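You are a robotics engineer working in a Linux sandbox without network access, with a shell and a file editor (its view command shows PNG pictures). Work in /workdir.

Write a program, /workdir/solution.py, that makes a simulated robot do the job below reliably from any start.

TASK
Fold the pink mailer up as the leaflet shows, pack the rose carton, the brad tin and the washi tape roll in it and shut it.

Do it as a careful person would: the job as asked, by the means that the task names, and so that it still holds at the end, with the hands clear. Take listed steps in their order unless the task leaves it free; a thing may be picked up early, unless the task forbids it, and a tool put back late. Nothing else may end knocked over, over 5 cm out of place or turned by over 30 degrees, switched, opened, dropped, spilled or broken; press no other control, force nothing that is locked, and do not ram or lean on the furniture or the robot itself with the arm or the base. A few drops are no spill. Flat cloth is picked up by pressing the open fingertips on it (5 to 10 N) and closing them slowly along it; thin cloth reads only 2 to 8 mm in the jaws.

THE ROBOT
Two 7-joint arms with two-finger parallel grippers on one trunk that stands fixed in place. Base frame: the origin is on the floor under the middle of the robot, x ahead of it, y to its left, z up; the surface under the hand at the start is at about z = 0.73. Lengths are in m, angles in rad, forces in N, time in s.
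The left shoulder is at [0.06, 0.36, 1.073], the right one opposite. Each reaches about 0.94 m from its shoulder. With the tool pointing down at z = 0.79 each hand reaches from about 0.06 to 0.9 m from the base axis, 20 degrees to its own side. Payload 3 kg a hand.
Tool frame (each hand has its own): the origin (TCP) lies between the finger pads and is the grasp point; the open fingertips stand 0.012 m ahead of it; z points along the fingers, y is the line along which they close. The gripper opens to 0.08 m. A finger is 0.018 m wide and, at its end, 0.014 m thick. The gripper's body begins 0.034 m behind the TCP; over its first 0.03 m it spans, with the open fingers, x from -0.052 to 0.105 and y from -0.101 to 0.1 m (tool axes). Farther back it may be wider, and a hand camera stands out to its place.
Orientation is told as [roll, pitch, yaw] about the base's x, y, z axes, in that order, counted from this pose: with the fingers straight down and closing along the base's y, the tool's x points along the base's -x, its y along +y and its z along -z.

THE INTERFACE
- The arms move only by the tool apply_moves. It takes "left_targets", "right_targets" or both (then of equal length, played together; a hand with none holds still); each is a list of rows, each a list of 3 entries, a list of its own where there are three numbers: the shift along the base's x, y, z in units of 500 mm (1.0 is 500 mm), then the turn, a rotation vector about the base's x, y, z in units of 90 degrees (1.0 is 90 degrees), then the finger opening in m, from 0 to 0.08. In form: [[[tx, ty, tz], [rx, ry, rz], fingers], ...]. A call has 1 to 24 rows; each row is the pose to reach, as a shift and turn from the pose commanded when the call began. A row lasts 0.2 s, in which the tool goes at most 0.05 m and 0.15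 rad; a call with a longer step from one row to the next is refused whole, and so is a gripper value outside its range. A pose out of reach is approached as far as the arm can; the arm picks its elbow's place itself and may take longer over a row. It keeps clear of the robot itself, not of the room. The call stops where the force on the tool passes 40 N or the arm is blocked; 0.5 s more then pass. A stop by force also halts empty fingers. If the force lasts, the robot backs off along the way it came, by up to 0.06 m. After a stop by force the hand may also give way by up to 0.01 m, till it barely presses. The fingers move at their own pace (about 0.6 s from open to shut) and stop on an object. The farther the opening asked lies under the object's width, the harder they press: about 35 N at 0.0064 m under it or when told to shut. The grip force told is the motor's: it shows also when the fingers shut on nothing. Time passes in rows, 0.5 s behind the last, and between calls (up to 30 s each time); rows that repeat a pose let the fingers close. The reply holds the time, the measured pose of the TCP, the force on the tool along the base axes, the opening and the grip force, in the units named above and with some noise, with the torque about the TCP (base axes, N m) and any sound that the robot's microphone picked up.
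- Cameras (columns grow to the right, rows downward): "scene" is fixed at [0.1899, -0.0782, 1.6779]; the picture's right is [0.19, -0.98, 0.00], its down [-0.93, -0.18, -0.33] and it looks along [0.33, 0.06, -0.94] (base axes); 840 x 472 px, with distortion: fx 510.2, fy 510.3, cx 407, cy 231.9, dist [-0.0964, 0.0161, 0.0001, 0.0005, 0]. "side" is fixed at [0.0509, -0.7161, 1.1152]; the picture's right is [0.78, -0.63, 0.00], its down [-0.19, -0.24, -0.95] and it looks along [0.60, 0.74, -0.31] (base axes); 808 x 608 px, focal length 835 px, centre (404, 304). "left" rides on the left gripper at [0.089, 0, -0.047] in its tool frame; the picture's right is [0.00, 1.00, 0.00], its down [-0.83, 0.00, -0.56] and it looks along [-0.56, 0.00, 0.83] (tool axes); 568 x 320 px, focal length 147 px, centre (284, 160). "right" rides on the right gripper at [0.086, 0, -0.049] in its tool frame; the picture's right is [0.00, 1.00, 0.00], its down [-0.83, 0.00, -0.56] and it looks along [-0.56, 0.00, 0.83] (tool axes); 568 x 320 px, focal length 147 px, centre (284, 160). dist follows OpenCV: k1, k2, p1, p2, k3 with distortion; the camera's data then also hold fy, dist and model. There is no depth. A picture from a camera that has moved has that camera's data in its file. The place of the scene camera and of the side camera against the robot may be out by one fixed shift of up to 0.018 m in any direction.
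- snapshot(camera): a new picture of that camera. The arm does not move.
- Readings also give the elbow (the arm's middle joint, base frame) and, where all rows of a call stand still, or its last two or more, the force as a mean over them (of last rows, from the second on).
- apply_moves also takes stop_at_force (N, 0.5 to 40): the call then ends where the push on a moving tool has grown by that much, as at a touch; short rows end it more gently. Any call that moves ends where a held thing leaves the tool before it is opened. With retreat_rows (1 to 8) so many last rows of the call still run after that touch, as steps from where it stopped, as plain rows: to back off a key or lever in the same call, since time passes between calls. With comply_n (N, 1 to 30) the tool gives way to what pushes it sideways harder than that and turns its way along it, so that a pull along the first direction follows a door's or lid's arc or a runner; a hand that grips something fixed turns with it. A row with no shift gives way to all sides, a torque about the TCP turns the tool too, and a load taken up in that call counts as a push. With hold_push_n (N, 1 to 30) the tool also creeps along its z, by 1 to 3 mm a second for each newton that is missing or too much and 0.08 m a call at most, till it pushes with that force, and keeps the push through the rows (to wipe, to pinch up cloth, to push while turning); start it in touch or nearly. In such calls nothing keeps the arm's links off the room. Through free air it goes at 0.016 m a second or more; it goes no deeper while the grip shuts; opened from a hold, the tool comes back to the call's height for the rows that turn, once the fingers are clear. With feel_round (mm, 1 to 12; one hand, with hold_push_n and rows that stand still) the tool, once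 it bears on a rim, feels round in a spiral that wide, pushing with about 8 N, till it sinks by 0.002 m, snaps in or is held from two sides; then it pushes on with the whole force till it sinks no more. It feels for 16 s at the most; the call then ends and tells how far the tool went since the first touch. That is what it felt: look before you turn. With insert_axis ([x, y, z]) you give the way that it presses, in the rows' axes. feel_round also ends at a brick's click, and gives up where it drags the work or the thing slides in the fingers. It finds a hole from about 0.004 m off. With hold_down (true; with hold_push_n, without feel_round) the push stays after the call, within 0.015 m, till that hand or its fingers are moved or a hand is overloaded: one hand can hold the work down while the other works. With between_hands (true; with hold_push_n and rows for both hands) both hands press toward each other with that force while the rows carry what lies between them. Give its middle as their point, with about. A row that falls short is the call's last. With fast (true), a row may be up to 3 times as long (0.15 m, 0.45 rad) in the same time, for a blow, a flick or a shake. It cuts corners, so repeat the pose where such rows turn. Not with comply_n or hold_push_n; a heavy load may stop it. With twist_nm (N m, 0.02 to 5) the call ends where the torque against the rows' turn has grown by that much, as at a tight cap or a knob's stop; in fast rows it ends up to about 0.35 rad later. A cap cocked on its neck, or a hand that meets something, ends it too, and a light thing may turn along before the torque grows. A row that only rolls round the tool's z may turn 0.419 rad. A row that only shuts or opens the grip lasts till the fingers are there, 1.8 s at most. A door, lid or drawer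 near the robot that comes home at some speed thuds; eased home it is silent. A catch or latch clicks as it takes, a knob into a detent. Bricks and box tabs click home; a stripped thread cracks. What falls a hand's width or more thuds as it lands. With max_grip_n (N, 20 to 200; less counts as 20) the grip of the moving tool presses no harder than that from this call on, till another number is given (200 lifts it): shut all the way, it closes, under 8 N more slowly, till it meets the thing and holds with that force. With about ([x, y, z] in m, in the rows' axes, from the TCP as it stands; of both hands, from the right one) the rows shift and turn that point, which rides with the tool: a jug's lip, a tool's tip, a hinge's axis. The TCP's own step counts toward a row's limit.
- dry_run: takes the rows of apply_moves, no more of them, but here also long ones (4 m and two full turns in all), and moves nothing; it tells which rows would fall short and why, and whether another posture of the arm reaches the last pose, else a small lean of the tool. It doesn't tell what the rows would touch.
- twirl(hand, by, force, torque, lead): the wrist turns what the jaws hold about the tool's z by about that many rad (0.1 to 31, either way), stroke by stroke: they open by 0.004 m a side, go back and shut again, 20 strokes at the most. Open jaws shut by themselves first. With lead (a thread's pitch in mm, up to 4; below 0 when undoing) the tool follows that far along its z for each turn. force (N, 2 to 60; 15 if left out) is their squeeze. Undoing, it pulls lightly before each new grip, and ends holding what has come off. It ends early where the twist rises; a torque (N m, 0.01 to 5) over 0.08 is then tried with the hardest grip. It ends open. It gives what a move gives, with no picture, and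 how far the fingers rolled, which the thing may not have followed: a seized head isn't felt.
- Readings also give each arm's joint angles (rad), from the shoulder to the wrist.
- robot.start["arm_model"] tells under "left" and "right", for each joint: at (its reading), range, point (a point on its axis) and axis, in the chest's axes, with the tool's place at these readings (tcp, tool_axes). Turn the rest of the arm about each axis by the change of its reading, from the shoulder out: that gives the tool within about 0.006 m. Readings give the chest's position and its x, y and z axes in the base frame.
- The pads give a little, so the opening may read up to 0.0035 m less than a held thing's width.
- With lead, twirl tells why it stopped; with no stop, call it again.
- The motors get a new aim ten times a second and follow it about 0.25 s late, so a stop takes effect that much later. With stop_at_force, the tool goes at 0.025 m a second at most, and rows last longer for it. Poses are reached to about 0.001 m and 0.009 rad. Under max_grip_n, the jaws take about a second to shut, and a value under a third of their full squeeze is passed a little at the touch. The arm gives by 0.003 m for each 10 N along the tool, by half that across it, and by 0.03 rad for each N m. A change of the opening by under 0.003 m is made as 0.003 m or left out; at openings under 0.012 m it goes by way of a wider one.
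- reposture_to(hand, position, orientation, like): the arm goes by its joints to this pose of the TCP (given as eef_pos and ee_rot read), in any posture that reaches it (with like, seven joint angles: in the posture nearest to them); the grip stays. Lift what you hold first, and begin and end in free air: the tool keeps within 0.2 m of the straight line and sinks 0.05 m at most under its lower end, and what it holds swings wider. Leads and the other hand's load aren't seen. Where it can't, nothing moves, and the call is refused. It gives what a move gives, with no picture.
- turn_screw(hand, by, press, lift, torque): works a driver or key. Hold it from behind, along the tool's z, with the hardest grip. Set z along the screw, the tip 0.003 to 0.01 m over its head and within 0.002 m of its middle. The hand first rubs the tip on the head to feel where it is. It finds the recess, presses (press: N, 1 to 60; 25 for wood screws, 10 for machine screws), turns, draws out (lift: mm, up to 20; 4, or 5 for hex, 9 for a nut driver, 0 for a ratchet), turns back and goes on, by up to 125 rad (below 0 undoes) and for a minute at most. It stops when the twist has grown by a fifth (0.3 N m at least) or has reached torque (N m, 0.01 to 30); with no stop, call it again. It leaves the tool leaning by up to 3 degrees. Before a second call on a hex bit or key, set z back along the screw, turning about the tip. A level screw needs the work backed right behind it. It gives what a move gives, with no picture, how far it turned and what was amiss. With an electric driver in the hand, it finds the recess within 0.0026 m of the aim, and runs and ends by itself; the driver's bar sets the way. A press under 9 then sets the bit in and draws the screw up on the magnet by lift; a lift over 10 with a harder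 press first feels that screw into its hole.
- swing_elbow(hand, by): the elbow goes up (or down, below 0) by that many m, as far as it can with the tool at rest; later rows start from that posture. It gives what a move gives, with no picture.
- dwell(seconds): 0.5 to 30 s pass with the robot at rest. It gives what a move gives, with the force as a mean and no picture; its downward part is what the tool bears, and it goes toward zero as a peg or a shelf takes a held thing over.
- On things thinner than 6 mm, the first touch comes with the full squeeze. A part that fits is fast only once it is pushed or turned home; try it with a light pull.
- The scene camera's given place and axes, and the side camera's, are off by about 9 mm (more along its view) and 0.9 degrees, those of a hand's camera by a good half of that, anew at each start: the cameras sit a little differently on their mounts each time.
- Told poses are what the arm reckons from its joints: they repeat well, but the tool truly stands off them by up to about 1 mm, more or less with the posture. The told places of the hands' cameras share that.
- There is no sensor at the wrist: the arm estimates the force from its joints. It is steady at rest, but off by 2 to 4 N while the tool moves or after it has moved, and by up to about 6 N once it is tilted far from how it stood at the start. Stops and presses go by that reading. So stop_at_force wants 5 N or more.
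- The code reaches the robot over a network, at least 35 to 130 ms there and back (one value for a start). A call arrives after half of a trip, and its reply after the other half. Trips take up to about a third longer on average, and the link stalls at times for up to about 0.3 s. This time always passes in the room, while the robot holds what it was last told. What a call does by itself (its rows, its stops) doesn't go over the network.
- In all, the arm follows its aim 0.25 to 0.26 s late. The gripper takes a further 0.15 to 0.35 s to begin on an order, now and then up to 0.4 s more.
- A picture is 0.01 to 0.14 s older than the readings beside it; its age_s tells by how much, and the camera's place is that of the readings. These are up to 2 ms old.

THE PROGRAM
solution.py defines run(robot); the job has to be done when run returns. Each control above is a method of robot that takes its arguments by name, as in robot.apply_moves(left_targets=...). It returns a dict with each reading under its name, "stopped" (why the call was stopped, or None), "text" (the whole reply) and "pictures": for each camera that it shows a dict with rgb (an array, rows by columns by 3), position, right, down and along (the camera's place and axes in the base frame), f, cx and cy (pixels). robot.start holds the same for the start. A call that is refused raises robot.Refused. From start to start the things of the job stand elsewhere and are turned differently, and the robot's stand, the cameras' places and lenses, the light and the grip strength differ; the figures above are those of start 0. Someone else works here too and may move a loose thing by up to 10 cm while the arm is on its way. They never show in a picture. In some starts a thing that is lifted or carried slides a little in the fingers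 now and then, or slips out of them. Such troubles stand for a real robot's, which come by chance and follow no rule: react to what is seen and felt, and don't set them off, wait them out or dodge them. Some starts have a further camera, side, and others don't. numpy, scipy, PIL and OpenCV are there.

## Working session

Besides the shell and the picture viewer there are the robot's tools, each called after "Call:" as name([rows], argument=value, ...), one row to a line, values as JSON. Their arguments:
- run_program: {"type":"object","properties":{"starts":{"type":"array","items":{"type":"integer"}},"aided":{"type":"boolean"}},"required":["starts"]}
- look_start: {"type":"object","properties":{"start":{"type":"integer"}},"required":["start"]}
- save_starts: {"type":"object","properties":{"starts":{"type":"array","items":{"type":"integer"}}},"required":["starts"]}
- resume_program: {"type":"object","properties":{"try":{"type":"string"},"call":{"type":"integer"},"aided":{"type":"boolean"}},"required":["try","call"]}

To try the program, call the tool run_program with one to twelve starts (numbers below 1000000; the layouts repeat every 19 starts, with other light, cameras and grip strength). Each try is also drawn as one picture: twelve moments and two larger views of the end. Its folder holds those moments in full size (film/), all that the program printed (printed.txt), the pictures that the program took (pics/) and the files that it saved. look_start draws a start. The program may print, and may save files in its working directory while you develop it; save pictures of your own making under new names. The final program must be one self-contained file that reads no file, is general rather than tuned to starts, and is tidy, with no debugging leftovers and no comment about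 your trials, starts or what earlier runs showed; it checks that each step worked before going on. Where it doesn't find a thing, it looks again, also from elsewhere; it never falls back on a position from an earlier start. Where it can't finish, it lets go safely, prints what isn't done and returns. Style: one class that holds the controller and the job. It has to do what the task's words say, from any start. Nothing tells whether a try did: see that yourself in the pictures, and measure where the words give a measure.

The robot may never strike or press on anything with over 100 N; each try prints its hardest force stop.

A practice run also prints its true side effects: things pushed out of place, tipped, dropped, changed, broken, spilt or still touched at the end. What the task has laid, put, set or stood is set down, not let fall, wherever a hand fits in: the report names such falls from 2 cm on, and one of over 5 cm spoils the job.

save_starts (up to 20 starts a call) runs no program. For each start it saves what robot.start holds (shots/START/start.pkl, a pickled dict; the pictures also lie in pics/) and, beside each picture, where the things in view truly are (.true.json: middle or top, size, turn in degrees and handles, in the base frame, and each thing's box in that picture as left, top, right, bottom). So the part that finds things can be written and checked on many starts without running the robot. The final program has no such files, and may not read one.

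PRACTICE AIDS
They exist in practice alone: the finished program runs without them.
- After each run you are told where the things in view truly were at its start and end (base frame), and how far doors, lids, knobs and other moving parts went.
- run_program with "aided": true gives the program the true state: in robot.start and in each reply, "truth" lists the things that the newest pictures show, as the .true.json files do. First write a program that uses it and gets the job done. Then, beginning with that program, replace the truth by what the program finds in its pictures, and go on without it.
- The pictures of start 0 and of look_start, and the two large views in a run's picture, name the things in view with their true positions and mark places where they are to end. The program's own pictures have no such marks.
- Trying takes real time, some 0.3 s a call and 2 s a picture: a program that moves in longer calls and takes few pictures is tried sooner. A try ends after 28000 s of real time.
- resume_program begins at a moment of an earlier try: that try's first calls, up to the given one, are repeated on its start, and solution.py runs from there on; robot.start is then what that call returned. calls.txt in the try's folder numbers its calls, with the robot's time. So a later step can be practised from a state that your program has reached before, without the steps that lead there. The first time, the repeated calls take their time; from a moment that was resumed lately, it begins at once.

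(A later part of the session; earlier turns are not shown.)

```bash
cd /workdir; cat dev/b.py dev/hook.py; ls runs | tail -15; wc -l runs/065*/log.txt
```

```text
"""python3 dev/b.py [final | aided override norecover until=... state=GLOB[,GLOB] extra=FILE]"""
import sys, glob, base64, pickle, zlib, json, os
import numpy as np
src=''.join(open(f).read()+('\n' if i<6 else '') for i,f in enumerate(sorted(glob.glob('/workdir/src/[1-7]*.py'))))
src=src.replace('\n\n\n\nclass','\n\n\nclass').replace('\n\n\n    # ---','\n\n    # ---')
if sys.argv[1:]!=['final']:
    D={}
    for a in sys.argv[1:]:
        k,_,v=a.partition('='); D[k]=v or True
    if 'state' in D:
        S=[]
        for g in D['state'].split(','):
            for f in sorted(glob.glob('/workdir/runs/'+g)):
                st=pickle.load(open(f,'rb')); d=os.path.dirname(f); n=d.split('start')[-1]
                if st.get('obstacles') is not None and len(st['obstacles'])==2: st['obstacles']=(st['obstacles'][0],st['obstacles'][1][0,0],0)
                key=json.load(open(sorted(glob.glob('/workdir/runs/*_start%s/pics/*_scene.json'%n))[0]))['position']
                print('resume at',f[14:]); S.append((key,base64.b64encode(zlib.compress(pickle.dumps(st))).decode()))
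        D['state']=S
    src+='\n\nDEV = %r\n'%D+open('/workdir/dev/hook.py').read()
    if 'extra' in D: src+='\n'+open('/workdir/'+D['extra']).read()
open('/workdir/solution.py','w').write(src)
compile(src,'solution.py','exec')


# ====================================================================== DEV HOOK (not in the final program)
import pickle, time, base64, traceback, zlib
np.set_printoptions(precision=1, suppress=True, linewidth=220)
TN = {'front': 'front wall', 'back': 'back wall', 'lid': 'lid', 'tuck': 'tuck flap'}
for _h in HANDS:
    TN.update({f'{_h} front ear': f'{_h} front ear', f'{_h} back ear': f'{_h} back ear', f'{_h} wing': f'{_h} lid wing',
               f'{_h} outer': f'{_h} outer wall', f'{_h} top': f'{_h} wall top', f'{_h} inner': f'{_h} inner wall'})
import builtins
_LOG = open('log.txt', 'w', buffering=1)
def print(*a): builtins.print(*a, file=_LOG)
def short(n): return ''.join(w[0].upper() for w in n.split()[:-1]) + n.split()[-1][:3]
def pack_shot(shot):
    d = dict(shot); d['rgb'] = cv2.imencode('.png', shot['rgb'])[1].tobytes(); return d
class Proxy:
    def __init__(s, r): s.r, s.n, s.start, s.Refused, s.T, s.t, s.peak = r, 0, r.start, r.Refused, {}, 0, 0
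    def __getattr__(s, name):
        def call(**k):
            s.n += 1
            rep = getattr(s.r, name)(**k)
            if name == 'snapshot':
                s.shot = rep['pictures'][k['camera']]; t = rep.get('truth') or []
                if isinstance(t, dict): t = [x for v in t.values() for x in (v.get('things', []) if isinstance(v, dict) else v if isinstance(v, list) else [])]
                s.T.update({x['name']: x for x in t})
            else:
                s.t = rep.get('clock', s.t)
                where = ' '.join('%s:%d' % (f.name, f.lineno) for f in traceback.extract_stack()[-6:-1] if f.name not in ('move', 'go', 'ensure', 'run', 'call', 'lift'))
                if rep['stopped']: print('   #%d STOP %s [%s]' % (s.n, rep['stopped'][:150], where))
                if 'heard' in rep['text']: print('   #%d %s' % (s.n, rep['text'][rep['text'].index('heard'):][:50].split('\n')[0]))
                f = [np.linalg.norm(rep[h + '_ft_force']) for h in HANDS]
                if DEV.get('heights') and min(rep[h + '_eef_pos'][2] for h in HANDS) < .747: print('   #%d z' % s.n, [round(rep[h + '_eef_pos'][2] * 1000 - 742, 1) for h in HANDS], [np.round(rep[h + '_ft_force']).tolist() for h in HANDS])
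                if DEV.get('trace') and any(t in where for t in DEV['trace'].split(',')): print('   #%d' % s.n, where.split()[-1], ' '.join('%s z%.1f o%.1f g%.0f %s' % (h[0], rep[h + '_eef_pos'][2] * 1000 - 730, rep[h + '_opening'] * 1000, rep[h + '_grasp_force'], np.round(rep[h + '_ft_force']).astype(int)) for h in HANDS))
                if max(f) > 26 or 'hold_push_n' in k: print('   #%d force %s [%s]' % (s.n, np.round(f), where))
            return rep
        return call
class Dev(MailerPacker):
    def __init__(s, robot):
        p = Proxy(robot)
        if DEV.get('state'):
            eye = (robot.start.get('pictures') or {}).get('scene'); extra = 0
            if eye is None: eye = robot.snapshot(camera='scene')['pictures']['scene']; extra = 1
            st = pickle.loads(zlib.decompress(base64.b64decode(min(DEV['state'], key=lambda k: np.linalg.norm(np.subtract(k[0], eye['position'])))[1]))); p.n = st.pop('call') + extra; s.skip = st.pop('what')
            if st['obstacles'] is not None:
                b, c, _ = st['obstacles']; st['obstacles'] = b, c + np.dstack([*np.meshgrid(5. * np.arange(b.shape[1]), 5. * np.arange(b.shape[0])), np.zeros(b.shape)])
            s.clicked = False; s.locked = set(); s.__dict__.update(st); s.robot = p; s.pattern, s.rim = s.sample_pattern()
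        else: super().__init__(p); s.skip = None
        s.shots = []
    def picture(s, camera):
        v = super().picture(camera); s.shots.append((camera, pack_shot(s.robot.shot), v['hands'])); v['shot'] = s.shots[-1]; return v
    def truth(s, extra=('scene',)):
        if not DEV.get('aided'): return None
        for c in extra: s.robot.snapshot(camera=c)
        T = s.robot.T; b = T.get('pink mailer')
        box = None if b is None else vec(b['centre'][0] * 1000, b['centre'][1] * 1000, s.box[2] + wrap(b['yaw'] - s.box[2]) if s.box is not None else b['yaw'])
        return dict(box=box, tilt=b and b['tilt'], folds={k: T['pink mailer ' + n]['now'] for k, n in TN.items() if 'pink mailer ' + n in T},
                    things={n: vec(T[n]['centre'][0] * 1000, T[n]['centre'][1] * 1000, T[n]['yaw'], T[n]['centre'][2] * 1000 - 730, T[n]['tilt']) for n in THINGS if n in T})
    def dump(s, kind, **d): pickle.dump(dict(d, mounts=s.mounts, call=s.robot.n), open('%s_%04d.pkl' % (kind, s.robot.n), 'wb'))
    def peek(s, tag, *cams):
        s.robot.T = {}; t = s.truth(cams or ('scene', 'left', 'right'))
        if t: print('   peek', tag, '#%d' % s.robot.n, t['box'] - s.box, t['tilt'], ' '.join('%s %.*f' % (short(k), 1 if DEV.get('fine') else 0, v) for k, v in t['folds'].items() if abs(v) > 2 and re.search(DEV.get('only', ''), short(k))), s.force('left').round(), s.force('right').round(),
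                    *(['%s z%.1f o%.1f g%.0f' % (h[0], s.measured(h)[0][2], s.measured(h)[2], s.reading[h + '_grasp_force']) for h in HANDS] if DEV.get('fine') else []))
    def look(s, *loose, **k):
        s.robot.T = {}; s.shots = []; before = s.box.copy(), dict(s.folds); err = None; t0 = time.process_time()
        try: super().look(*loose, **k)
        except RuntimeError as e: err = e
        dt = time.process_time() - t0; t = s.truth(); caller = traceback.extract_stack()[-2].name
        s.dump('look', shots=s.shots, before=before, after=(s.box.copy(), dict(s.folds)), loose=loose, kw=k, truth=t, caller=caller)
        line = '  #%d t=%.0f %s %.1fs q=%.2f %s' % (s.robot.n, s.robot.t, caller, dt, s.quality, 'FAILED' if err else '')
        if t and t['box'] is not None:
            d = s.box - t['box']; bad = {n: s.folds[n] - v for n, v in t['folds'].items() if abs(s.folds[n] - v) > 4}
            print(line, t['box'], 'tilt %d' % t['tilt'] if t['tilt'] else '', 'moved', t['box'] - before[0], 'err', d, '|', ' '.join('%s %.0f' % (short(n), t['folds'][n]) for n in (loose if len(loose) < 9 else t['folds']) if n in t['folds']), '|', ' '.join('%s %.0f%+.0f' % (short(n), t['folds'][n], e) for n, e in bad.items()))
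            if DEV.get('override') and (err or np.abs(d).max() > 3 or any(abs(e) > 7 for e in bad.values())):
                print('     OVERRIDE'); err = None; s.folds.update(t['folds'])
                if np.abs(d).max() > 2: s.box = t['box']
        else: print(line, s.box, 'moved', s.box - before[0], ' '.join('%s %.0f' % (short(n), s.folds[n]) for n in loose))
        if err: raise err
    def go(s, *a, **k):
        super().go(*a, **k); f = traceback.extract_stack()[-2]
        if f.name in DEV.get('peek', '').split(','): s.peek('%s:%d' % (f.name, f.lineno))
    def fit_model(s, *a, **k): s.quality = super().fit_model(*a, **k); return s.quality
    def find_blank(s):
        if s.skip: return
        s.quality = 0; t0 = time.process_time()
        try: super().find_blank()
        finally:
            t = s.truth(); s.dump('find', shots=s.shots, box=s.box, truth=t)
            print('found', s.box, 'q=%.2f' % s.quality, '%.0fs' % (time.process_time() - t0), t and t['box'], {k: v.round(1).tolist() for k, v in s.mounts.items()}, s.board)
    def spot_things(s, view, middle, size, floor, *a, **k):
        f = super().spot_things(view, middle, size, floor, *a, **k); s.robot.T = {}; t = s.truth((view['camera'], 'scene'))
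        s.dump('spot', shots=[view['shot']], middle=middle, size=size, floor=floor, found=f, truth=t, box=s.box)
        near = {n: v for n, v in (t['things'] if t else {}).items() if np.abs(v[:2] - middle[:2]).max() < size / 2 - 20 and abs(v[3] - floor - 10) < 2}
        print('  #%d spot %d' % (s.robot.n, size), {n.split()[-1]: (v - t['things'][n][:3]).round(1).tolist() if t and n in t['things'] else v.round().tolist() for n, v in f.items()}, 'missing', [n for n in near if n not in f])
        if DEV.get('override') and t and (set(near) - set(f) or any(n in t['things'] and np.abs(f[n][:2] - t['things'][n][:2]).max() > 4 for n in f)):
            print('     OVERRIDE'); f = {n: v[:3] for n, v in near.items()}
        return f
    def ensure(s, what, done, step, *a):
        if s.skip and what != s.skip: return
        s.skip = None
        st = {k: v for k, v in s.__dict__.items() if k not in ('robot', 'pattern', 'rim', 'shots', 'skip')}
        st['reading'] = {k: v for k, v in st['reading'].items() if k not in ('pictures', 'truth')}
        pickle.dump(dict(st, call=s.robot.n, what=what), open('state_%04d_%s.pkl' % (s.robot.n, what.replace(' ', '_')), 'wb'))
        if DEV.get('until') == what: raise SystemExit
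        print('== #%d t=%.0f %s' % (s.robot.n, s.robot.t, what)); super().ensure(what, done, step, *a)
    def recover(s):
        s.peek('trouble')
        if DEV.get('norecover'): raise SystemExit
        super().recover()
def run(robot):
    try: Dev(robot).run()
    except SystemExit: print('dev end')
    except Exception: print(traceback.format_exc())
    builtins.print(open('log.txt').read().split('\n')[-2][:150])
062_start5
062_start7
062_start9
063_start0
064_start2
065_start10
065_start11
065_start14
065_start16
065_start17
065_start4
065_start6
065_start7
065_start8
065_start9
   383 runs/065_start10/log.txt
   414 runs/065_start11/log.txt
   359 runs/065_start14/log.txt
   303 runs/065_start16/log.txt
   264 runs/065_start17/log.txt
   442 runs/065_start4/log.txt
   486 runs/065_start6/log.txt
   262 runs/065_start7/log.txt
   506 runs/065_start8/log.txt
   489 runs/065_start9/log.txt
  3908 total
```

```bash
cd /workdir; for s in 7 17; do echo "--- $s"; awk '/roll the right wall in/{f=1} f' runs/065_start$s/log.txt | head -48 | cut -c1-260; done
```

```text
--- 7
== #273 t=401 roll the right wall in
  #278 t=403 carry 0.1s q=0.89  [495. -61. -92.]  moved [ 1.   1.1 -0.4] err [-1.2 -1.1  0.6] |  | Rout 41+7
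     OVERRIDE
   peek roll_side_in:1053 #284 [ 1.2  1.1 -0.6] 0 fro 86.3 LFear 88.0 LBear 82.9 Lout 41.0 RFear 91.8 RBear 103.3 Rout 90.6 Rtop 70.7 Rinn 20.0 [ 0. -2. 10.] [ 0. -4.  3.] l z44.6 o3.3 g30 r z52.4 o52.1 g0
   peek roll_side_in:1057 #288 [ 1.2  1.1 -0.6] 0 fro 86.3 bac 72.9 LFear 88.0 LBear 82.9 Lout 41.0 RFear 89.6 RBear 102.0 Rout 90.0 Rtop 70.6 Rinn 17.4 [ 1. -1. 10.] [-2. -1.  1.] l z44.6 o3.3 g30 r z52.1 o58.1 g0
  #295 t=420 square_walls 0.1s q=0.79  [495. -58. -90.]  moved [1.2 4.1 1.4] err [ 0.3 -1.4  0.2] | fro 80 bac 73 | RFear 89+6 Rtop 73-5
   peek square_walls:1014 #307 [ 0.7  0.4 -1.2] 0 fro 92.8 LFear 89.3 LBear 87.7 Lout 39.2 RFear 89.4 RBear 89.4 Rout 87.9 Rtop 74.7 Rinn 14.8 [-3.  1. 18.] [-0. -1.  0.] l z61.5 o40.6 g5 r z52.1 o58.1 g0
   #308 force [16.  1.] [roll_side_in:1062 square_walls:1015]
   #310 STOP stopped in row 16 (right hand): the held thing left the tool; the commanded pose is now the measured one [roll_side_in:1064]
   peek roll_side_in:1064 #314 [ 1.7  0.4 -1.2] 0 fro 91.6 LFear 89.1 LBear 87.3 Lout 39.2 RFear 89.5 RBear 89.5 Rout 90.0 Rtop 70.0 Rinn 110.1 [ 0. -2. 18.] [-1.  4. -0.] l z62.2 o43.2 g0 r z30.8 o9.2 g30
   #315 seat:1043 l z62.2 o43.2 g0 [ 0 -2 18] r z30.8 o9.2 g30 [-2  3  1]
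   #316 seat:1044 l z62.1 o43.2 g0 [ 0 -3 18] r z30.0 o10.9 g1 [1 0 1]
   #317 seat:1046 l z62.1 o43.2 g0 [ 1 -3 18] r z28.8 o10.9 g2 [0 0 2]
   #318 seat:1046 l z62.1 o43.2 g0 [ 1 -3 18] r z27.0 o11.2 g2 [0 1 3]
   #319 seat:1046 l z62.1 o43.2 g0 [ 1 -3 18] r z24.8 o11.2 g2 [-1  0  3]
   #320 seat:1046 l z62.1 o43.2 g0 [ 1 -3 17] r z23.9 o11.2 g2 [-2 -1  7]
   #321 seat:1046 l z62.1 o43.2 g0 [ 1 -3 17] r z23.8 o11.2 g2 [-3 -2 10]
   #322 seat:1046 l z62.1 o43.2 g0 [ 1 -3 17] r z23.8 o11.2 g2 [-4 -3 13]
   #323 seat:1046 l z62.1 o43.2 g0 [ 1 -3 17] r z23.8 o11.2 g3 [-5 -4 16]
   #324 seat:1046 l z62.1 o43.2 g0 [ 1 -2 18] r z23.8 o11.2 g2 [-5 -4 18]
   #325 seat:1046 l z62.1 o43.2 g0 [ 0 -1 18] r z23.8 o11.2 g2 [-6 -4 22]
   #326 seat:1046 l z62.1 o43.2 g0 [ 0 -1 18] r z23.8 o11.2 g2 [-7 -5 24]
   #327 seat:1046 l z62.1 o43.2 g0 [ 1 -1 17] r z23.8 o11.2 g3 [-8 -6 27]
   #327 force [17. 29.] [roll_side_in:1065 seat:1046]
   #328 seat:1046 l z62.1 o43.2 g0 [ 1 -1 17] r z23.8 o11.2 g3 [-9 -6 30]
   #328 force [17. 31.] [roll_side_in:1065 seat:1046]
   #329 seat:1047 l z62.0 o43.2 g0 [ 0  0 18] r z23.8 o11.2 g3 [-2 -2  8]
roll the right wall in: the tab did not click home
   peek trouble #338 [ 0.7 -0.6 -1.2] 0 fro 91.6 bac 90.6 lid -49.1 RFear 89.5 RBear 89.5 Rout 89.7 Rtop 70.1 Rinn 107.1 [ 1. -1.  1.] [ 0. -1.  1.] l z199.8 o79.9 g0 r z80.5 o55.1 g0
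  #348 t=478 recover 0.4s q=0.94  [496. -60. -91.]  moved [ 0.7 -0.6 -1.2] err [-0.4  0.4  0.6] | LFear 87 Lwin -2 Lout 38 Ltop 1 Linn 1 RFear 90 RBear 90 Rwin 0 Rout 90 Rtop 70 Rinn 107 | RFear 90+6 RBear 90+6 Rinn 107-87
     OVERRIDE
  #353 t=481 hold_front 0.2s q=0.78  [496. -60. -91.]  moved [ 0.4 -0.4 -0.6] err [-0.9 -1.   0.5] | fro 92 | 
  #360 t=488 carry 1.1s q=0.25 FAILED [495. -85. -91.] tilt 15 moved [ -0.1 -24.   -0.5] err [ 0.1 24.   0.5] |  | LFear 70+17 Lout 16+22
     OVERRIDE
   #363 STOP stopped in row 11 (right hand): the force on the tool passed its limit at 41 N (the readings are from after the stop); the commanded pose is now the m [roll_side_in:1056]
roll the right wall in: stopped in row 11 (right hand): the force on the tool passed its limit at 41 N (the readings are from after the stop); the commanded pose is now the measured one
   peek trouble #366 [ 6. 16.  2.] 16 fro 87.4 LFear 70.4 LBear 82.8 Lout 16.8 RFear 90.8 RBear 90.6 Rout 90.5 Rtop 54.6 Rinn 62.7 [1. 5. 1.] [ 2. -7.  1.] l z44.6 o3.0 g29 r z65.4 o57.4 g0
  #376 t=507 recover 0.4s q=0.88  [500. -67. -93.]  moved [ 5. 18. -2.] err [-0.5 -0.4  0.3] | LFear 72 LBear 83 Lwin -2 Lout 29 Ltop 1 Linn 1 RBear 82 Rwin 0 Rout 51 Rtop 54 Rinn 62 | RBear 82-7 Rout 51+18 Rtop 54+8 Rinn 62+45
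     OVERRIDE
  #381 t=511 hold_front 0.1s q=0.85  [500. -67. -93.]  moved [ 0.5  0.4 -0.3] err [-1.3 -1.1  0.3] | fro 77 | 
  #389 t=517 carry 0.1s q=0.88  [491. -76. -92.]  moved [ 1. -1. -2.] err [-1.1 -1.6  0.3] |  | RFear 87-11
     OVERRIDE
   peek roll_side_in:1056 #395 [ 0.1  1.6 -0.3] 0 fro 85.8 bac 78.2 LFear 75.0 LBear 82.7 Lout 27.8 RFear 87.2 RBear 83.4 Rout 69.2 Rtop 52.6 Rinn 61.0 [ 2. -1. 10.] [ 1. -3. -0.] l z44.4 o3.3 g30 r z59.8 o58.1 g1
   peek roll_side_in:1057 #399 [ 0.1  1.6 -0.3] 0 fro 85.8 bac 77.8 LFear 75.1 LBear 82.7 Lout 27.9 RFear 88.5 RBear 87.6 Rout 83.4 Rtop 52.6 Rinn 61.0 [ 2. -0. 10.] [ 2. -3. -1.] l z44.3 o3.3 g30 r z51.9 o58.1 g1
  #406 t=532 square_walls 1.3s q=0.65  [492. -61. -93.] tilt 1 moved [ 2.1 16.6 -1.3] err [ 1.  -2.6  0.8] | fro 77 bac 77 | RFear 87+8 RBear 82+13 Rout 53+30 Rtop 52+11 Rinn 61-43
     OVERRIDE
   peek square_walls:1014 #416 [ 2.  0. -1.] 0 fro 92.7 LFear 76.2 LBear 85.3 Lwin -2.1 RFear 88.1 RBear 88.0 Rout 53.3 Rtop 52.4 Rinn 60.7 [-1.  0. 15.] [ 1. -3. -0.] l z62.4 o39.9 g1 r z51.6 o58.1 g0
   #417 force [17.  3.] [roll_side_in:1062 square_walls:1015]
--- 17
== #281 t=410 roll the right wall in
  #286 t=412 carry 0.1s q=0.73  [495. -71. -92.]  moved [-0.3 -1.4 -0.3] err [0.6 1.7 0.3] |  | Lout 41+4 Rtop 1-7
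   peek roll_side_in:1053 #292 [ 0.4 -1.7 -0.3] 0 fro 86.2 LFear 87.0 LBear 83.2 Lout 40.9 RFear 93.3 RBear 103.7 Rout 90.6 Rtop 70.2 Rinn 20.4 [-2.  2.  5.] [-1. -2.  4.] l z44.3 o3.4 g24 r z51.7 o51.9 g0
   peek roll_side_in:1057 #296 [ 0.4 -1.7 -0.3] 0 fro 86.2 bac 72.4 LFear 87.0 LBear 83.2 Lout 40.9 RFear 93.2 RBear 103.4 Rout 90.6 Rtop 70.0 Rinn 17.3 [-2.  3.  5.] [-2. -4.  5.] l z44.3 o3.4 g24 r z52.5 o58.2 g1
  #303 t=429 square_walls 0.1s q=0.77  [495. -69. -90.]  moved [-0.6  0.3  1.7] err [ 0.5 -1.3  0.1] | fro 82 bac 72 | RFear 90+5 RBear 103-8
     OVERRIDE
   peek square_walls:1014 #314 [-0.5  1.3 -1.1] 0 fro 91.5 LFear 94.1 LBear 93.9 Lout 38.8 RFear 89.6 RBear 89.6 Rout 90.0 Rtop 72.8 Rinn 15.6 [-1.  2. 15.] [-1. -0.  2.] l z61.9 o39.3 g0 r z51.9 o58.1 g0
   #315 force [16.  3.] [roll_side_in:1062 square_walls:1015]
   peek roll_side_in:1064 #320 [-0.5  0.3 -0.1] 0 fro 91.4 LFear 92.5 LBear 92.5 Lout 38.7 RFear 89.5 RBear 89.5 Rout 89.7 Rtop 78.4 Rinn 102.0 [ 0.  1. 16.] [-2.  2.  2.] l z61.8 o41.3 g0 r z29.5 o9.6 g2
   #321 heard: click
   #321 seat:1046 l z61.8 o41.3 g0 [ 1  1 16] r z28.5 o9.6 g2 [-2  2  3]
   #322 seat:1046 l z61.8 o41.3 g0 [ 0  1 16] r z26.8 o9.6 g2 [0 1 3]
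   #323 seat:1046 l z61.8 o41.3 g0 [ 1  1 16] r z25.0 o9.6 g2 [0 0 4]
   #324 seat:1046 l z61.8 o41.3 g0 [ 0  2 16] r z22.8 o9.6 g1 [0 0 3]
   #325 seat:1046 l z61.8 o41.3 g0 [ 0  2 16] r z22.5 o9.6 g2 [-1 -1  8]
   #326 seat:1046 l z61.8 o41.3 g0 [ 0  1 16] r z22.3 o9.7 g2 [-1  0 11]
   #327 seat:1046 l z61.8 o41.3 g0 [ 0  2 16] r z21.6 o9.9 g3 [-3 -2 12]
   #328 seat:1046 l z61.8 o41.3 g0 [ 1  1 16] r z21.6 o9.9 g3 [-2 -1 16]
   #329 seat:1046 l z61.8 o41.3 g0 [ 1  2 16] r z21.6 o9.9 g2 [-3 -1 19]
   #330 seat:1046 l z61.8 o41.3 g0 [ 1  1 16] r z21.6 o9.9 g3 [-4 -2 22]
   #331 seat:1046 l z61.8 o41.3 g0 [ 1  2 16] r z21.6 o9.9 g3 [-5 -2 24]
   #332 seat:1047 l z61.7 o41.3 g0 [ 0  2 16] r z21.7 o9.7 g2 [1 2 3]
  #344 t=476 roll_side_in 0.2s q=0.88  [495. -70. -90.]  moved [-0.5  0.3 -0.1] err [ 0.4  0.1 -0.2] |  | 
== #344 t=476 roll the left wall in
  #349 t=479 hold_front 0.2s q=0.78  [495. -70. -90.]  moved [-0.4 -0.1  0.2] err [-0.5  1.2 -0.5] | fro 91 | 
  #357 t=486 carry 1.1s q=0.59  [ 495. -171.  -90.] tilt 2 moved [ 0. -1.  0.] err [-0.2  1.7 -0.1] |  | lid -49+5
   peek roll_side_in:1053 #363 [ 0.2 -1.7  0.1] 0 fro 88.5 LFear 90.0 LBear 90.0 Lout 90.5 Ltop 78.8 Linn 10.4 RFear 89.4 RBear 89.4 Rout 89.5 Rtop 90.7 Rinn 88.6 [0. 3. 4.] [ 0. -1. 10.] l z51.8 o52.3 g0 r z44.3 o2.9 g24
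   peek roll_side_in:1057 #367 [ 0.2 -1.7  0.1] 0 fro 88.4 LFear 89.5 LBear 89.5 Lout 89.9 Ltop 78.7 Linn 8.5 RFear 89.4 RBear 89.4 Rout 89.5 Rtop 90.7 Rinn 88.6 [-1.  2.  2.] [ 0. -1. 10.] l z52.3 o57.6 g1 r z44.3 o2.9 g24
   peek roll_side_in:1064 #372 [ 0.2 -0.7  0.1] 0 fro 88.0 LFear 89.5 LBear 89.5 Lout 89.7 Ltop 77.9 Linn 101.9 RFear 89.4 RBear 89.4 Rout 89.5 Rtop 90.7 Rinn 88.6 [-1. -1. -0.] [ 2.  2. 10.] l z30.3 o10.5 g1 r z44.0 o2.9 g24
   #373 heard: click
   #373 seat:1046 l z28.7 o10.4 g0 [-1  0  1] r z44.0 o2.9 g24 [2 2 9]
   #374 seat:1046 l z26.6 o10.4 g1 [-1  0  0] r z44.0 o2.9 g24 [ 1  2 10]
   #375 seat:1046 l z24.8 o10.4 g0 [0 1 1] r z44.0 o2.9 g24 [ 1  1 10]
   #376 seat:1046 l z23.5 o10.5 g1 [0 0 2] r z44.0 o2.9 g25 [ 2  1 10]
   #377 seat:1046 l z22.7 o10.4 g1 [0 0 6] r z44.0 o2.9 g24 [ 2  1 10]
   #378 seat:1046 l z21.9 o10.3 g0 [-1  1  7] r z44.0 o2.9 g24 [ 2  1 10]
   #379 seat:1046 l z21.7 o10.3 g0 [-1  1 10] r z44.0 o2.9 g24 [ 2  1 10]
   #380 seat:1046 l z22.1 o10.5 g0 [-2  3 15] r z44.0 o2.9 g24 [ 2  1 10]
   #381 seat:1046 l z22.0 o10.7 g1 [-3  4 18] r z44.0 o2.9 g24 [ 2  1 10]
   #382 seat:1046 l z22.1 o10.4 g0 [-2  2 19] r z44.0 o2.9 g24 [ 2  1 10]
   #383 seat:1046 l z22.0 o10.7 g2 [-4  6 22] r z44.0 o2.9 g24 [ 2  1 10]
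   #384 seat:1047 l z21.8 o9.7 g2 [0 0 4] r z44.0 o2.9 g24 [ 2  1 10]
  #393 t=526 roll_side_in 0.2s q=0.70  [ 495. -171.  -90.] tilt 1 moved [ 0.2 -1.7  0.1] err [-0.3 -1.4 -0.2] |  | 
  #398 t=529 carry 1.0s q=0.55  [480. -85. -90.] tilt 1 moved [0. 0. 0.] err [ 0.2  1.2 -0.2] |  | 
== #401 t=536 pack the rose carton
  #406 spot 480 {'carton': [0.7, -0.1, -2.0], 'tin': [0.2, -1.3, -170.0]} missing ['washi tape roll']
     OVERRIDE
  #411 spot 150 {'carton': [2.9, 1.1, -2.0]} missing []
```

```bash
cd /workdir; for s in 4 6 7 8 9 10 11 14 16 17; do echo "--- $s"; awk '/roll the right wall in/{f=1} f' runs/065_start$s/log.txt | grep -E "peek square_walls|peek roll_side_in:1064|click|peek trouble" | head -3 | cut -c1-250;  awk '/roll the right wall in/{f=1} f' runs/065_start$s/log.txt | grep "seat:1047" | head -1; done
```

```text
--- 4
   peek square_walls:1014 #373 [-0.4  2.8 -1.2] 0 fro 92.8 LFear 88.7 LBear 87.8 Lout 40.8 RFear 89.4 RBear 89.4 Rout 88.8 Rtop 74.4 Rinn 14.0 [-2.  1. 19.] [-2. -0.  2.] l z62.1 o40.0 g1 r z52.5 o57.3 g1
   peek roll_side_in:1064 #380 [-0.4  1.8 -1.2] 0 fro 91.6 LFear 86.9 LBear 86.0 Lout 39.9 RFear 89.5 RBear 89.5 Rout 89.8 Rtop 70.3 Rinn 108.4 [-0. -1. 17.] [-0.  7.  0.] l z62.7 o42.5 g0 r z30.1 o11.1 g3
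roll the right wall in: the tab did not click home
   #393 seat:1047 l z62.6 o42.5 g0 [ 0  0 18] r z23.6 o10.7 g2 [-1  4  9]
--- 6
   peek square_walls:1014 #302 [-0.2  0.8 -0. ] 0 fro 92.8 LFear 88.4 LBear 87.8 Lout 40.2 RFear 89.4 RBear 89.4 Rout 88.9 Rtop 73.6 Rinn 16.4 [-1.  0. 18.] [ 1. -1.  3.] l z61.4 o41.0 g6 r z51.7 o57.4 g0
   peek roll_side_in:1064 #308 [-1.2 -0.2 -0. ] 0 fro 90.2 LFear 88.6 LBear 87.3 Lout 40.1 RFear 89.5 RBear 89.5 Rout 90.0 Rtop 69.7 Rinn 110.0 [ 4. -1. 16.] [2. 1. 1.] l z61.9 o43.2 g0 r z29.7 o9.6 g1
   #314 heard: click
   #319 seat:1047 l z61.9 o43.2 g0 [ 3  1 16] r z22.2 o9.6 g2 [ 2 -1  2]
--- 7
   peek square_walls:1014 #307 [ 0.7  0.4 -1.2] 0 fro 92.8 LFear 89.3 LBear 87.7 Lout 39.2 RFear 89.4 RBear 89.4 Rout 87.9 Rtop 74.7 Rinn 14.8 [-3.  1. 18.] [-0. -1.  0.] l z61.5 o40.6 g5 r z52.1 o58.1 g0
   peek roll_side_in:1064 #314 [ 1.7  0.4 -1.2] 0 fro 91.6 LFear 89.1 LBear 87.3 Lout 39.2 RFear 89.5 RBear 89.5 Rout 90.0 Rtop 70.0 Rinn 110.1 [ 0. -2. 18.] [-1.  4. -0.] l z62.2 o43.2 g0 r z30.8 o9.2 g30
roll the right wall in: the tab did not click home
   #329 seat:1047 l z62.0 o43.2 g0 [ 0  0 18] r z23.8 o11.2 g3 [-2 -2  8]
--- 8
   peek square_walls:1014 #339 [-1.9  0.9 -0.4] 0 fro 92.8 LFear 87.8 LBear 87.6 Lout 36.4 RFear 89.4 RBear 89.4 Rout 88.3 Rtop 75.1 Rinn 14.6 [-2.  0. 14.] [2. 1. 1.] l z62.1 o40.9 g4 r z52.3 o57.4 g0
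   peek trouble #344 [-1.9  1.9 -0.4] 0 fro 90.8 LFear 93.5 LBear 90.5 Lout 36.4 RFear 89.4 RBear 89.4 Rout 88.9 Rtop 78.7 Rinn 17.8 [0. 0. 2.] [3. 2. 0.] l z64.1 o39.4 g0 r z52.0 o51.3 g2
   peek square_walls:1014 #396 [-1.1  2.8 -0.9] 0 LFear 89.1 LBear 88.2 Lwin -2.6 Lout 35.9 RFear 88.4 RBear 88.5 Rout 62.8 Rtop 52.9 Rinn 10.5 [-1.  2. 17.] [2. 2. 1.] l z62.7 o40.9 g5 r z51.6 o56.5 g0
   #455 seat:1047 l z63.3 o43.1 g0 [ 0  6 15] r z40.0 o28.2 g30 [ 1 -3 -1]
--- 9
   peek square_walls:1014 #288 [-0.2  1.  -0.5] 0 fro 92.8 LFear 87.8 LBear 87.8 Lout 40.0 RFear 89.4 RBear 89.4 Rout 88.8 Rtop 74.2 Rinn 15.1 [-1. -1. 12.] [-2. -2.  4.] l z62.4 o41.1 g4 r z52.0 o57.8 g0
   peek roll_side_in:1064 #295 [-0.2  1.  -0.5] 0 fro 91.6 LFear 93.3 LBear 92.0 Lout 40.0 RFear 89.5 RBear 89.5 Rout 90.0 Rtop 69.8 Rinn 110.3 [-2.  2. 17.] [-3.  1.  2.] l z61.8 o41.3 g4 r z30.3 o9.2 g22
roll the right wall in: the tab did not click home
   #310 seat:1047 l z61.7 o40.9 g3 [-1  1 17] r z24.0 o11.1 g1 [-5  0 10]
--- 10
   peek square_walls:1014 #338 [ 0.1  1.8 -1.7] 0 fro 92.8 LFear 88.3 LBear 87.4 Lout 40.1 RFear 89.4 RBear 89.4 Rout 88.6 Rtop 74.2 Rinn 14.9 [-2.  2. 14.] [ 0. -2.  2.] l z61.6 o38.9 g0 r z51.9 o57.6 g0
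   peek roll_side_in:1064 #344 [ 0.1  0.8 -1.7] 0 fro 91.6 LFear 86.9 LBear 86.0 Lout 40.1 RFear 89.5 RBear 89.5 Rout 90.0 Rtop 70.2 Rinn 109.9 [-0.  0. 16.] [1. 3. 0.] l z62.4 o42.5 g0 r z30.6 o9.6 g1
roll the right wall in: the tab did not click home
   #358 seat:1047 l z62.3 o42.5 g0 [ 0  1 17] r z23.7 o10.1 g3 [-2  2 11]
--- 11
   peek square_walls:1014 #323 [ 0.3  1.5 -1.4] 0 fro 92.8 LFear 88.8 LBear 87.7 Lout 39.5 RFear 89.4 RBear 89.4 Rout 88.2 Rtop 75.1 Rinn 14.1 [-1. -3. 16.] [2. 0. 4.] l z62.2 o39.5 g4 r z52.5 o57.7 g1
   peek roll_side_in:1064 #330 [ 1.3  0.5 -1.4] 0 fro 91.5 LFear 88.7 LBear 87.1 Lout 39.4 RFear 89.5 RBear 89.5 Rout 90.0 Rtop 71.2 Rinn 108.9 [-1. -3. 17.] [1. 1. 6.] l z63.1 o42.4 g0 r z31.6 o9.1 g30
roll the right wall in: the tab did not click home
   #349 seat:1047 l z62.9 o42.4 g0 [ 0 -3 18] r z23.8 o10.9 g2 [-3 -1 15]
--- 14
   peek square_walls:1014 #313 [-1.2  1.6 -1. ] 0 fro 91.5 LFear 90.0 LBear 90.4 Lout 39.0 RFear 89.5 RBear 89.5 Rout 89.9 Rtop 73.0 Rinn 15.3 [-4. -1. 17.] [ 0. -1.  1.] l z61.6 o42.1 g5 r z51.7 o57.6 g1
   peek roll_side_in:1064 #320 [-1.2  1.6 -1. ] 0 fro 91.6 LFear 90.0 LBear 90.3 Lout 39.0 RFear 89.5 RBear 89.5 Rout 90.0 Rtop 69.1 Rinn 111.0 [-4. -0. 18.] [ 1.  4. -2.] l z61.4 o41.2 g4 r z29.6 o9.2 g20
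roll the right wall in: the tab did not click home
   #338 seat:1047 l z61.3 o41.0 g3 [-3 -1 17] r z23.8 o11.3 g2 [0 0 9]
--- 16
   peek square_walls:1014 #340 [ 0.2 -0.3 -2.4] 0 fro 92.8 LFear 90.1 LBear 87.5 Lout 34.5 RFear 89.4 RBear 89.4 Rout 88.6 Rtop 75.7 Rinn 13.4 [-2.  0. 13.] [ 2. -2. -2.] l z61.1 o39.5 g2 r z52.0 o57.4 g0
   peek roll_side_in:1064 #347 [ 0.2 -0.3 -2.4] 0 fro 91.6 LFear 90.9 LBear 87.0 Lout 34.5 RFear 89.5 RBear 89.5 Rout 90.0 Rtop 69.2 Rinn 110.8 [-1.  0. 18.] [-0. -1.  4.] l z61.4 o42.7 g0 r z31.1 o9.5 g28
roll the right wall in: the tab did not click home
   #365 seat:1047 l z61.6 o42.3 g0 [-1  1 17] r z23.8 o10.9 g3 [ 1 -3  5]
--- 17
   peek square_walls:1014 #314 [-0.5  1.3 -1.1] 0 fro 91.5 LFear 94.1 LBear 93.9 Lout 38.8 RFear 89.6 RBear 89.6 Rout 90.0 Rtop 72.8 Rinn 15.6 [-1.  2. 15.] [-1. -0.  2.] l z61.9 o39.3 g0 r z51.9 o58.1 g0
   peek roll_side_in:1064 #320 [-0.5  0.3 -0.1] 0 fro 91.4 LFear 92.5 LBear 92.5 Lout 38.7 RFear 89.5 RBear 89.5 Rout 89.7 Rtop 78.4 Rinn 102.0 [ 0.  1. 16.] [-2.  2.  2.] l z61.8 o41.3 g0 r z29.5 o9.6 g2
   #321 heard: click
   #332 seat:1047 l z61.7 o41.3 g0 [ 0  2 16] r z21.7 o9.7 g2 [1 2 3]
```

```bash
cd /workdir; for s in 4 8 7; do echo "--- $s"; awk '/raise the back wall/{f=1} /fold the right ears/{f=0} f' runs/065_start$s/log.txt | head -36 | grep -v "pin_down\|swing_to" | cut -c1-200; done
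```

```text
--- 4
== #83 t=110 raise the back wall
  #90 t=117 raise_back 0.1s q=0.90  [ 521. -201. -179.]  moved [ 0.4  0.9 -0.1] err [-0.8 -2.2  0. ] |  | 
   #92 creep:254 l z17.6 o79.9 g0 [ 0  2 10] r z182.2 o0.0 g28 [-2  0 -1]
   #93 creep:254 l z17.6 o79.9 g0 [ 0  1 10] r z182.2 o0.0 g29 [-2  0 -1]
   #94 creep:254 l z17.5 o79.9 g0 [ 0  2 12] r z182.2 o0.0 g29 [-2  0 -1]
   #95 creep:254 l z17.5 o79.9 g0 [-1  2 14] r z182.2 o0.0 g29 [-2  0 -1]
   #96 creep:254 l z17.5 o79.9 g0 [-1  3 16] r z182.3 o0.0 g29 [-2  0 -1]
   #97 creep:254 l z17.4 o79.9 g0 [-2  4 18] r z182.3 o0.0 g29 [-2  0 -1]
   #98 feel_table:734 l z17.4 o79.9 g0 [-1  4 18] r z12.5 o0.0 g28 [ 1 -1  2]
   #99 meet_edge:744 l z17.4 o79.9 g0 [-1  3 18] r z13.3 o0.0 g29 [-1  0 -2]
   #100 creep:254 l z17.4 o79.9 g0 [-1  3 18] r z13.3 o0.0 g29 [-1  0 -2]
   #101 creep:254 l z17.4 o79.9 g0 [-1  4 18] r z13.5 o0.0 g28 [-1  0 -2]
   #102 creep:254 l z17.4 o79.9 g0 [-1  3 18] r z13.5 o0.0 g29 [-1  0 -2]
   #103 creep:254 l z17.4 o79.9 g0 [-1  3 18] r z13.3 o0.0 g28 [-1  0 -2]
   #104 creep:254 l z17.4 o79.9 g0 [-1  3 18] r z13.4 o0.0 g29 [-1  1 -2]
   #105 creep:254 l z17.4 o79.9 g0 [-1  3 18] r z13.4 o0.0 g29 [-1  0 -2]
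   #106 creep:254 l z17.4 o79.9 g0 [-1  3 18] r z13.4 o0.0 g29 [-1  0 -2]
   #107 creep:254 l z17.4 o79.9 g0 [-1  3 18] r z12.8 o0.0 g29 [-1  0 -2]
   #108 creep:254 l z17.4 o79.9 g0 [-1  3 18] r z12.9 o0.0 g29 [-2 -2 -2]
   #109 creep:254 l z17.4 o79.9 g0 [-1  4 18] r z13.2 o0.0 g28 [ 0 -3 -3]
   #110 creep:254 l z17.4 o79.9 g0 [-1  3 18] r z13.2 o0.0 g28 [ 0 -3 -2]
   #111 creep:254 l z17.4 o79.9 g0 [-1  3 18] r z13.3 o0.0 g29 [-1 -4 -3]
   #112 creep:254 l z17.4 o79.9 g0 [-1  3 18] r z13.3 o0.0 g29 [-1 -4 -2]
   #113 creep:254 l z17.4 o79.9 g0 [-1  3 18] r z13.4 o0.0 g29 [-2 -6 -2]
   #114 creep:254 l z17.4 o79.9 g0 [-1  3 18] r z13.4 o0.0 g28 [-2 -6 -3]
   #115 creep:254 l z17.4 o79.9 g0 [-1  4 18] r z13.6 o0.0 g28 [ 0 -7 -2]
   #116 creep:254 l z17.4 o79.9 g0 [-1  3 18] r z12.8 o0.0 g29 [-1 -8 -2]
   #117 creep:254 l z17.4 o79.9 g0 [-1  4 18] r z12.8 o0.0 g29 [-1 -8 -2]
raise the back wall: the finger did not meet the edge of the card
   peek trouble #120 [ 0.8  1.2 -0. ] 0 fro 76.7 LFear -11.3 RFear -11.3 [-1.  4. 18.] [-1. -8. -2.] l z17.4 o79.9 g0 r z12.8 o0.0 g29
  #130 t=156 recover 0.2s q=0.92  [ 521. -196. -179.]  moved [ 0.8  7.2 -0. ] err [ 0.4 -0.6  0. ] | fro 77 bac -0 lid 0 LFear -11 RFear -11 | 
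--- 8
== #101 t=151 raise the back wall
  #108 t=158 raise_back 0.1s q=0.92  [ 484. -126. -180.]  moved [-1.1 -0.7 -0. ] err [ 1.  -0.6 -0. ] |  | 
   #110 creep:254 l z17.7 o79.9 g0 [-2  1  9] r z182.0 o0.0 g23 [ 1  2 -1]
   #111 creep:254 l z17.7 o79.9 g0 [-2  1 11] r z182.1 o0.0 g23 [ 1  2 -1]
   #112 creep:254 l z17.7 o79.9 g0 [-2  2 13] r z182.1 o0.0 g24 [ 1  2 -1]
   #113 creep:254 l z17.6 o79.9 g0 [-3  3 16] r z182.1 o0.0 g23 [ 1  2 -1]
   #114 feel_table:734 l z17.6 o79.9 g0 [-3  2 16] r z12.3 o0.0 g24 [ 0 -2  8]
   #115 meet_edge:744 l z17.6 o79.9 g0 [-3  2 16] r z12.8 o0.0 g23 [ 1 -1  1]
   #116 creep:254 l z17.6 o79.9 g0 [-3  2 16] r z12.7 o0.0 g23 [ 1 -1  1]
   #117 creep:254 l z17.6 o79.9 g0 [-3  3 16] r z12.9 o0.0 g24 [ 1 -1  0]
   #118 creep:254 l z17.6 o79.9 g0 [-3  2 16] r z12.9 o0.0 g23 [ 1 -1  0]
   #119 creep:254 l z17.6 o79.9 g0 [-3  2 16] r z12.3 o0.0 g23 [ 1 -1  2]
   #120 creep:254 l z17.6 o79.9 g0 [-3  2 16] r z12.5 o0.0 g24 [1 0 2]
   #121 creep:254 l z17.6 o79.9 g0 [-3  2 16] r z12.6 o0.0 g24 [ 2 -2  1]
   #122 creep:254 l z17.6 o79.9 g0 [-3  2 16] r z12.6 o0.0 g24 [ 2 -3  1]
   #123 creep:254 l z17.6 o79.9 g0 [-3  2 16] r z12.6 o0.0 g24 [ 2 -3  1]
   #124 creep:254 l z17.6 o79.9 g0 [-3  2 16] r z12.7 o0.0 g23 [ 3 -5  1]
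   #125 creep:254 l z17.6 o79.9 g0 [-3  2 16] r z12.7 o0.0 g24 [ 3 -5  2]
   #126 creep:254 l z17.6 o79.9 g0 [-2  2 16] r z12.5 o0.0 g23 [ 1 -8  2]
   #127 creep:254 l z17.6 o79.9 g0 [-2  2 16] r z12.5 o0.0 g23 [ 1 -7  2]
   #128 creep:254 l z17.6 o79.9 g0 [-2  3 16] r z12.5 o0.0 g24 [ 1 -7  2]
   #129 creep:254 l z17.6 o79.9 g0 [-2  2 16] r z12.5 o0.0 g24 [  1 -10   2]
   #130 raise_back:913 l z17.6 o79.9 g0 [-2  3 16] r z88.6 o0.0 g24 [ 2 -9  3]
   #131 raise_back:913 l z17.6 o79.9 g0 [-3  3 17] r z44.4 o0.0 g23 [ 1 -8  4]
   #132 raise_back:915 l z17.6 o79.9 g0 [-1  2 15] r z162.2 o0.0 g23 [2 0 0]
   #133 raise_back:917 l z17.6 o79.9 g0 [-2  2 15] r z199.9 o79.4 g0 [ 2 -1  0]
  #136 t=195 raise_back 0.2s q=0.92  [ 485. -126. -180.]  moved [-0.  -2.4  0. ] err [ 0.5 -0.6 -0.2] |  | 
   #137 raise_back:922 l z17.6 o79.9 g0 [-2  2 16] r z36.9 o20.5 g0 [ 3 -1  2]
   #138 raise_back:923 l z17.6 o79.9 g0 [-1  2 15] r z14.4 o20.5 g0 [ 0 -2  2]
   #139 raise_back:924 l z17.6 o79.9 g0 [-1  2 15] r z137.0 o20.5 g0 [ 1  0 -2]
   #140 raise_back:924 l z17.7 o79.9 g0 [-1  2 16] r z168.7 o20.5 g0 [1 1 2]
--- 7
== #98 t=133 raise the back wall
  #105 t=140 raise_back 0.1s q=0.91  [ 485. -120. -180.]  moved [ 1.1  0.9 -0. ] err [-1.6 -1.5  0. ] |  | 
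   #107 creep:254 l z17.1 o79.9 g0 [-1  0  8] r z183.2 o0.0 g21 [ 1 -1  0]
   #108 creep:254 l z17.0 o79.9 g0 [-1  1 10] r z183.2 o0.0 g21 [ 1 -2  0]
   #109 creep:254 l z17.0 o79.9 g0 [-1  1 12] r z183.2 o0.0 g21 [ 1 -1  0]
   #110 creep:254 l z16.9 o79.9 g0 [-2  2 15] r z183.2 o0.0 g20 [ 1 -2  0]
   #111 creep:254 l z16.9 o79.9 g0 [-2  2 17] r z183.3 o0.0 g21 [ 1 -2  0]
   #112 creep:254 l z16.9 o79.9 g0 [-2  3 19] r z183.3 o0.0 g21 [ 1 -2  0]
   #113 feel_table:734 l z16.9 o79.9 g0 [-2  3 19] r z12.4 o0.0 g21 [0 1 3]
   #114 meet_edge:744 l z16.9 o79.9 g0 [-2  3 19] r z13.3 o0.0 g21 [1 0 1]
   #115 creep:254 l z16.9 o79.9 g0 [-2  3 19] r z13.6 o0.0 g21 [0 0 0]
   #116 creep:254 l z16.9 o79.9 g0 [-2  3 19] r z13.6 o0.0 g21 [ 0 -1  0]
   #117 creep:254 l z16.9 o79.9 g0 [-2  3 19] r z13.6 o0.0 g21 [ 0 -1  0]
   #118 creep:254 l z16.9 o79.9 g0 [-3  3 20] r z13.5 o0.0 g21 [1 0 0]
   #119 creep:254 l z16.9 o79.9 g0 [-2  3 19] r z13.5 o0.0 g21 [2 0 0]
   #120 creep:254 l z16.9 o79.9 g0 [-2  3 19] r z13.5 o0.0 g21 [ 2 -1  0]
   #121 creep:254 l z16.9 o79.9 g0 [-2  3 19] r z13.5 o0.0 g21 [ 2 -1  0]
   #122 creep:254 l z16.9 o79.9 g0 [-2  2 19] r z13.5 o0.0 g21 [ 2 -1  0]
   #123 creep:254 l z16.9 o79.9 g0 [-2  3 19] r z13.0 o0.0 g20 [ 2 -3  0]
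   #124 creep:254 l z16.9 o79.9 g0 [-2  3 19] r z13.0 o0.0 g21 [ 1 -4  0]
   #125 creep:254 l z16.9 o79.9 g0 [-2  3 19] r z13.0 o0.0 g21 [ 2 -6  0]
   #126 creep:254 l z16.9 o79.9 g0 [-2  3 19] r z13.0 o0.0 g21 [ 2 -6  0]
   #127 creep:254 l z16.9 o79.9 g0 [-2  3 20] r z13.0 o0.0 g20 [ 4 -8  0]
   #128 creep:254 l z16.9 o79.9 g0 [-2  3 19] r z13.1 o0.0 g21 [ 1 -9  1]
   #129 raise_back:913 l z16.9 o79.9 g0 [-2  2 19] r z88.8 o0.0 g21 [ 0 -9  2]
   #130 raise_back:913 l z16.9 o79.9 g0 [-2  4 20] r z44.9 o0.0 g21 [ 2 -7  1]
   #131 raise_back:915 l z16.9 o79.9 g0 [-2  2 19] r z162.6 o0.0 g21 [ 0 -1 -1]
   #132 raise_back:917 l z16.9 o79.9 g0 [-2  2 19] r z201.0 o79.5 g0 [ 1 -2 -1]
  #135 t=176 raise_back 0.2s q=0.90  [ 485. -121. -180.]  moved [ 1.6 -2.5 -0. ] err [-1.3 -1.3  0.1] |  | 
   #136 raise_back:922 l z16.9 o79.9 g0 [-2  2 19] r z38.2 o19.5 g0 [-1 -2  0]
   #137 raise_back:923 l z16.9 o79.9 g0 [-2  2 19] r z15.6 o19.5 g0 [ 0 -2 -2]
```

```bash
cd /workdir; for s in 4 6 7 8 9 10 11 14 16 17; do echo "--- $s"; awk '/roll the right wall in/{exit} {print}' runs/065_start$s/log.txt | grep -B2 -A3 -E "STOP" | cut -c1-230; done | head -90
```

```text
--- 4
   #178 pinch:756 l z17.3 o79.9 g0 [-2  5 20] r z81.5 o3.0 g38 [ 1 -7 -2]
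   #179 raise_back:931 l z17.2 o79.9 g0 [-1  5 20] r z122.5 o9.6 g38 [ -6 -10  16]
   #180 STOP stopped in row 5 (left hand): the force on the tool passed its limit at 42 N (the readings are from after the stop); the commanded pose is now the mea [raise_back:931]
   #180 raise_back:931 l z19.2 o79.9 g0 [2 1 5] r z114.1 o3.0 g37 [ 0 -2 -5]
raise the back wall: stopped in row 5 (left hand): the force on the tool passed its limit at 42 N (the readings are from after the stop); the commanded pose is now the measured one
   peek trouble #183 [-14.1  34.2  10.1] 2 fro 75.8 bac 47.6 lid 19.5 Lwin -7.5 RFear -11.2 [2. 1. 5.] [-0. -2. -5.] l z19.2 o79.9 g0 r z114.1 o3.0 g37
--- 6
--- 7
--- 8
   #145 pinch:756 l z17.4 o79.9 g0 [-2  3 15] r z80.9 o3.1 g31 [ 0 -4  0]
   #146 raise_back:931 l z17.4 o80.1 g0 [-2  3 15] r z120.1 o10.1 g30 [ -3 -10  12]
   #147 STOP stopped in row 14 (left hand): the force on the tool passed its limit at 40 N (the readings are from after the stop); the commanded pose is now the me [raise_back:931]
   #147 raise_back:931 l z18.7 o80.1 g0 [-1  0  3] r z90.9 o2.9 g30 [ 2 -1 -1]
raise the back wall: stopped in row 14 (left hand): the force on the tool passed its limit at 40 N (the readings are from after the stop); the commanded pose is now the measured one
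   peek trouble #150 [-27.5  54.6  15.2] 1 fro 87.0 bac 33.8 lid 18.1 Lwin -10.7 RFear -11.2 [-1.  0.  3.] [ 2. -1. -1.] l z18.7 o80.1 g0 r z90.9 o2.9 g30
--- 9
--- 10
   #145 pinch:756 l z17.2 o79.9 g0 [-2  4 17] r z79.7 o3.1 g33 [ 2 -9 -3]
   #146 raise_back:931 l z17.3 o79.9 g0 [-2  5 17] r z119.5 o10.3 g33 [ -1 -13  12]
   #147 STOP stopped in row 5 (left hand): the force on the tool passed its limit at 64 N (the readings are from after the stop); the commanded pose is now the mea [raise_back:931]
   #147 raise_back:931 l z18.7 o79.9 g0 [0 1 2] r z112.6 o2.9 g33 [ 1 -2 -4]
raise the back wall: stopped in row 5 (left hand): the force on the tool passed its limit at 64 N (the readings are from after the stop); the commanded pose is now the measured one
   peek trouble #150 [-11.6  39.2   7.9] 1 fro 76.1 bac 44.9 lid 23.0 Lwin -5.7 RFear -12.7 [-0.  1.  2.] [ 1. -2. -4.] l z18.7 o79.9 g0 r z112.6 o2.9 g33
--- 11
   #127 pinch:756 l z17.0 o80.1 g0 [ 0  1 18] r z80.1 o3.1 g30 [ 4 -7  2]
   #128 raise_back:931 l z17.0 o80.1 g0 [ 1  3 17] r z119.8 o10.4 g30 [ -3 -11  13]
   #129 STOP stopped in row 6 (left hand): the force on the tool passed its limit at 45 N (the readings are from after the stop); the commanded pose is now the mea [raise_back:931]
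   #129 raise_back:931 l z19.1 o79.8 g0 [-1  0  4] r z111.0 o2.9 g30 [ 3 -1 -2]
raise the back wall: stopped in row 6 (left hand): the force on the tool passed its limit at 45 N (the readings are from after the stop); the commanded pose is now the measured one
   peek trouble #132 [-13.3  38.8  10.1] 2 fro 75.3 bac 43.7 lid 22.2 Lwin -8.0 RFear -10.0 [-1. -0.  4.] [ 3. -1. -2.] l z19.1 o79.8 g0 r z111.0 o2.9 g30
--- 14
--- 16
   #80 creep:254 l z12.9 o29.0 g0 [0 7 2] r z16.8 o79.4 g0 [-3 -3 18]
   #81 creep:254 l z12.9 o29.0 g0 [0 7 2] r z16.8 o79.4 g0 [-3 -3 17]
   #82 STOP stopped in row 1 (right hand): the force on the tool passed its limit at 40 N (the readings are from after the stop); the commanded pose is now the me [raise_front:877 meet_edge:745 creep:254]
   #82 creep:254 l z13.0 o30.1 g0 [1 1 1] r z17.2 o79.4 g0 [-1 -1  0]
raise the front wall: stopped in row 1 (right hand): the force on the tool passed its limit at 40 N (the readings are from after the stop); the commanded pose is now the measured one
   peek trouble #85 [ 0.8 -3.7  0.3] 0  [1. 1. 1.] [-1. -1.  0.] l z13.0 o30.1 g0 r z17.2 o79.4 g0
--- 17
```

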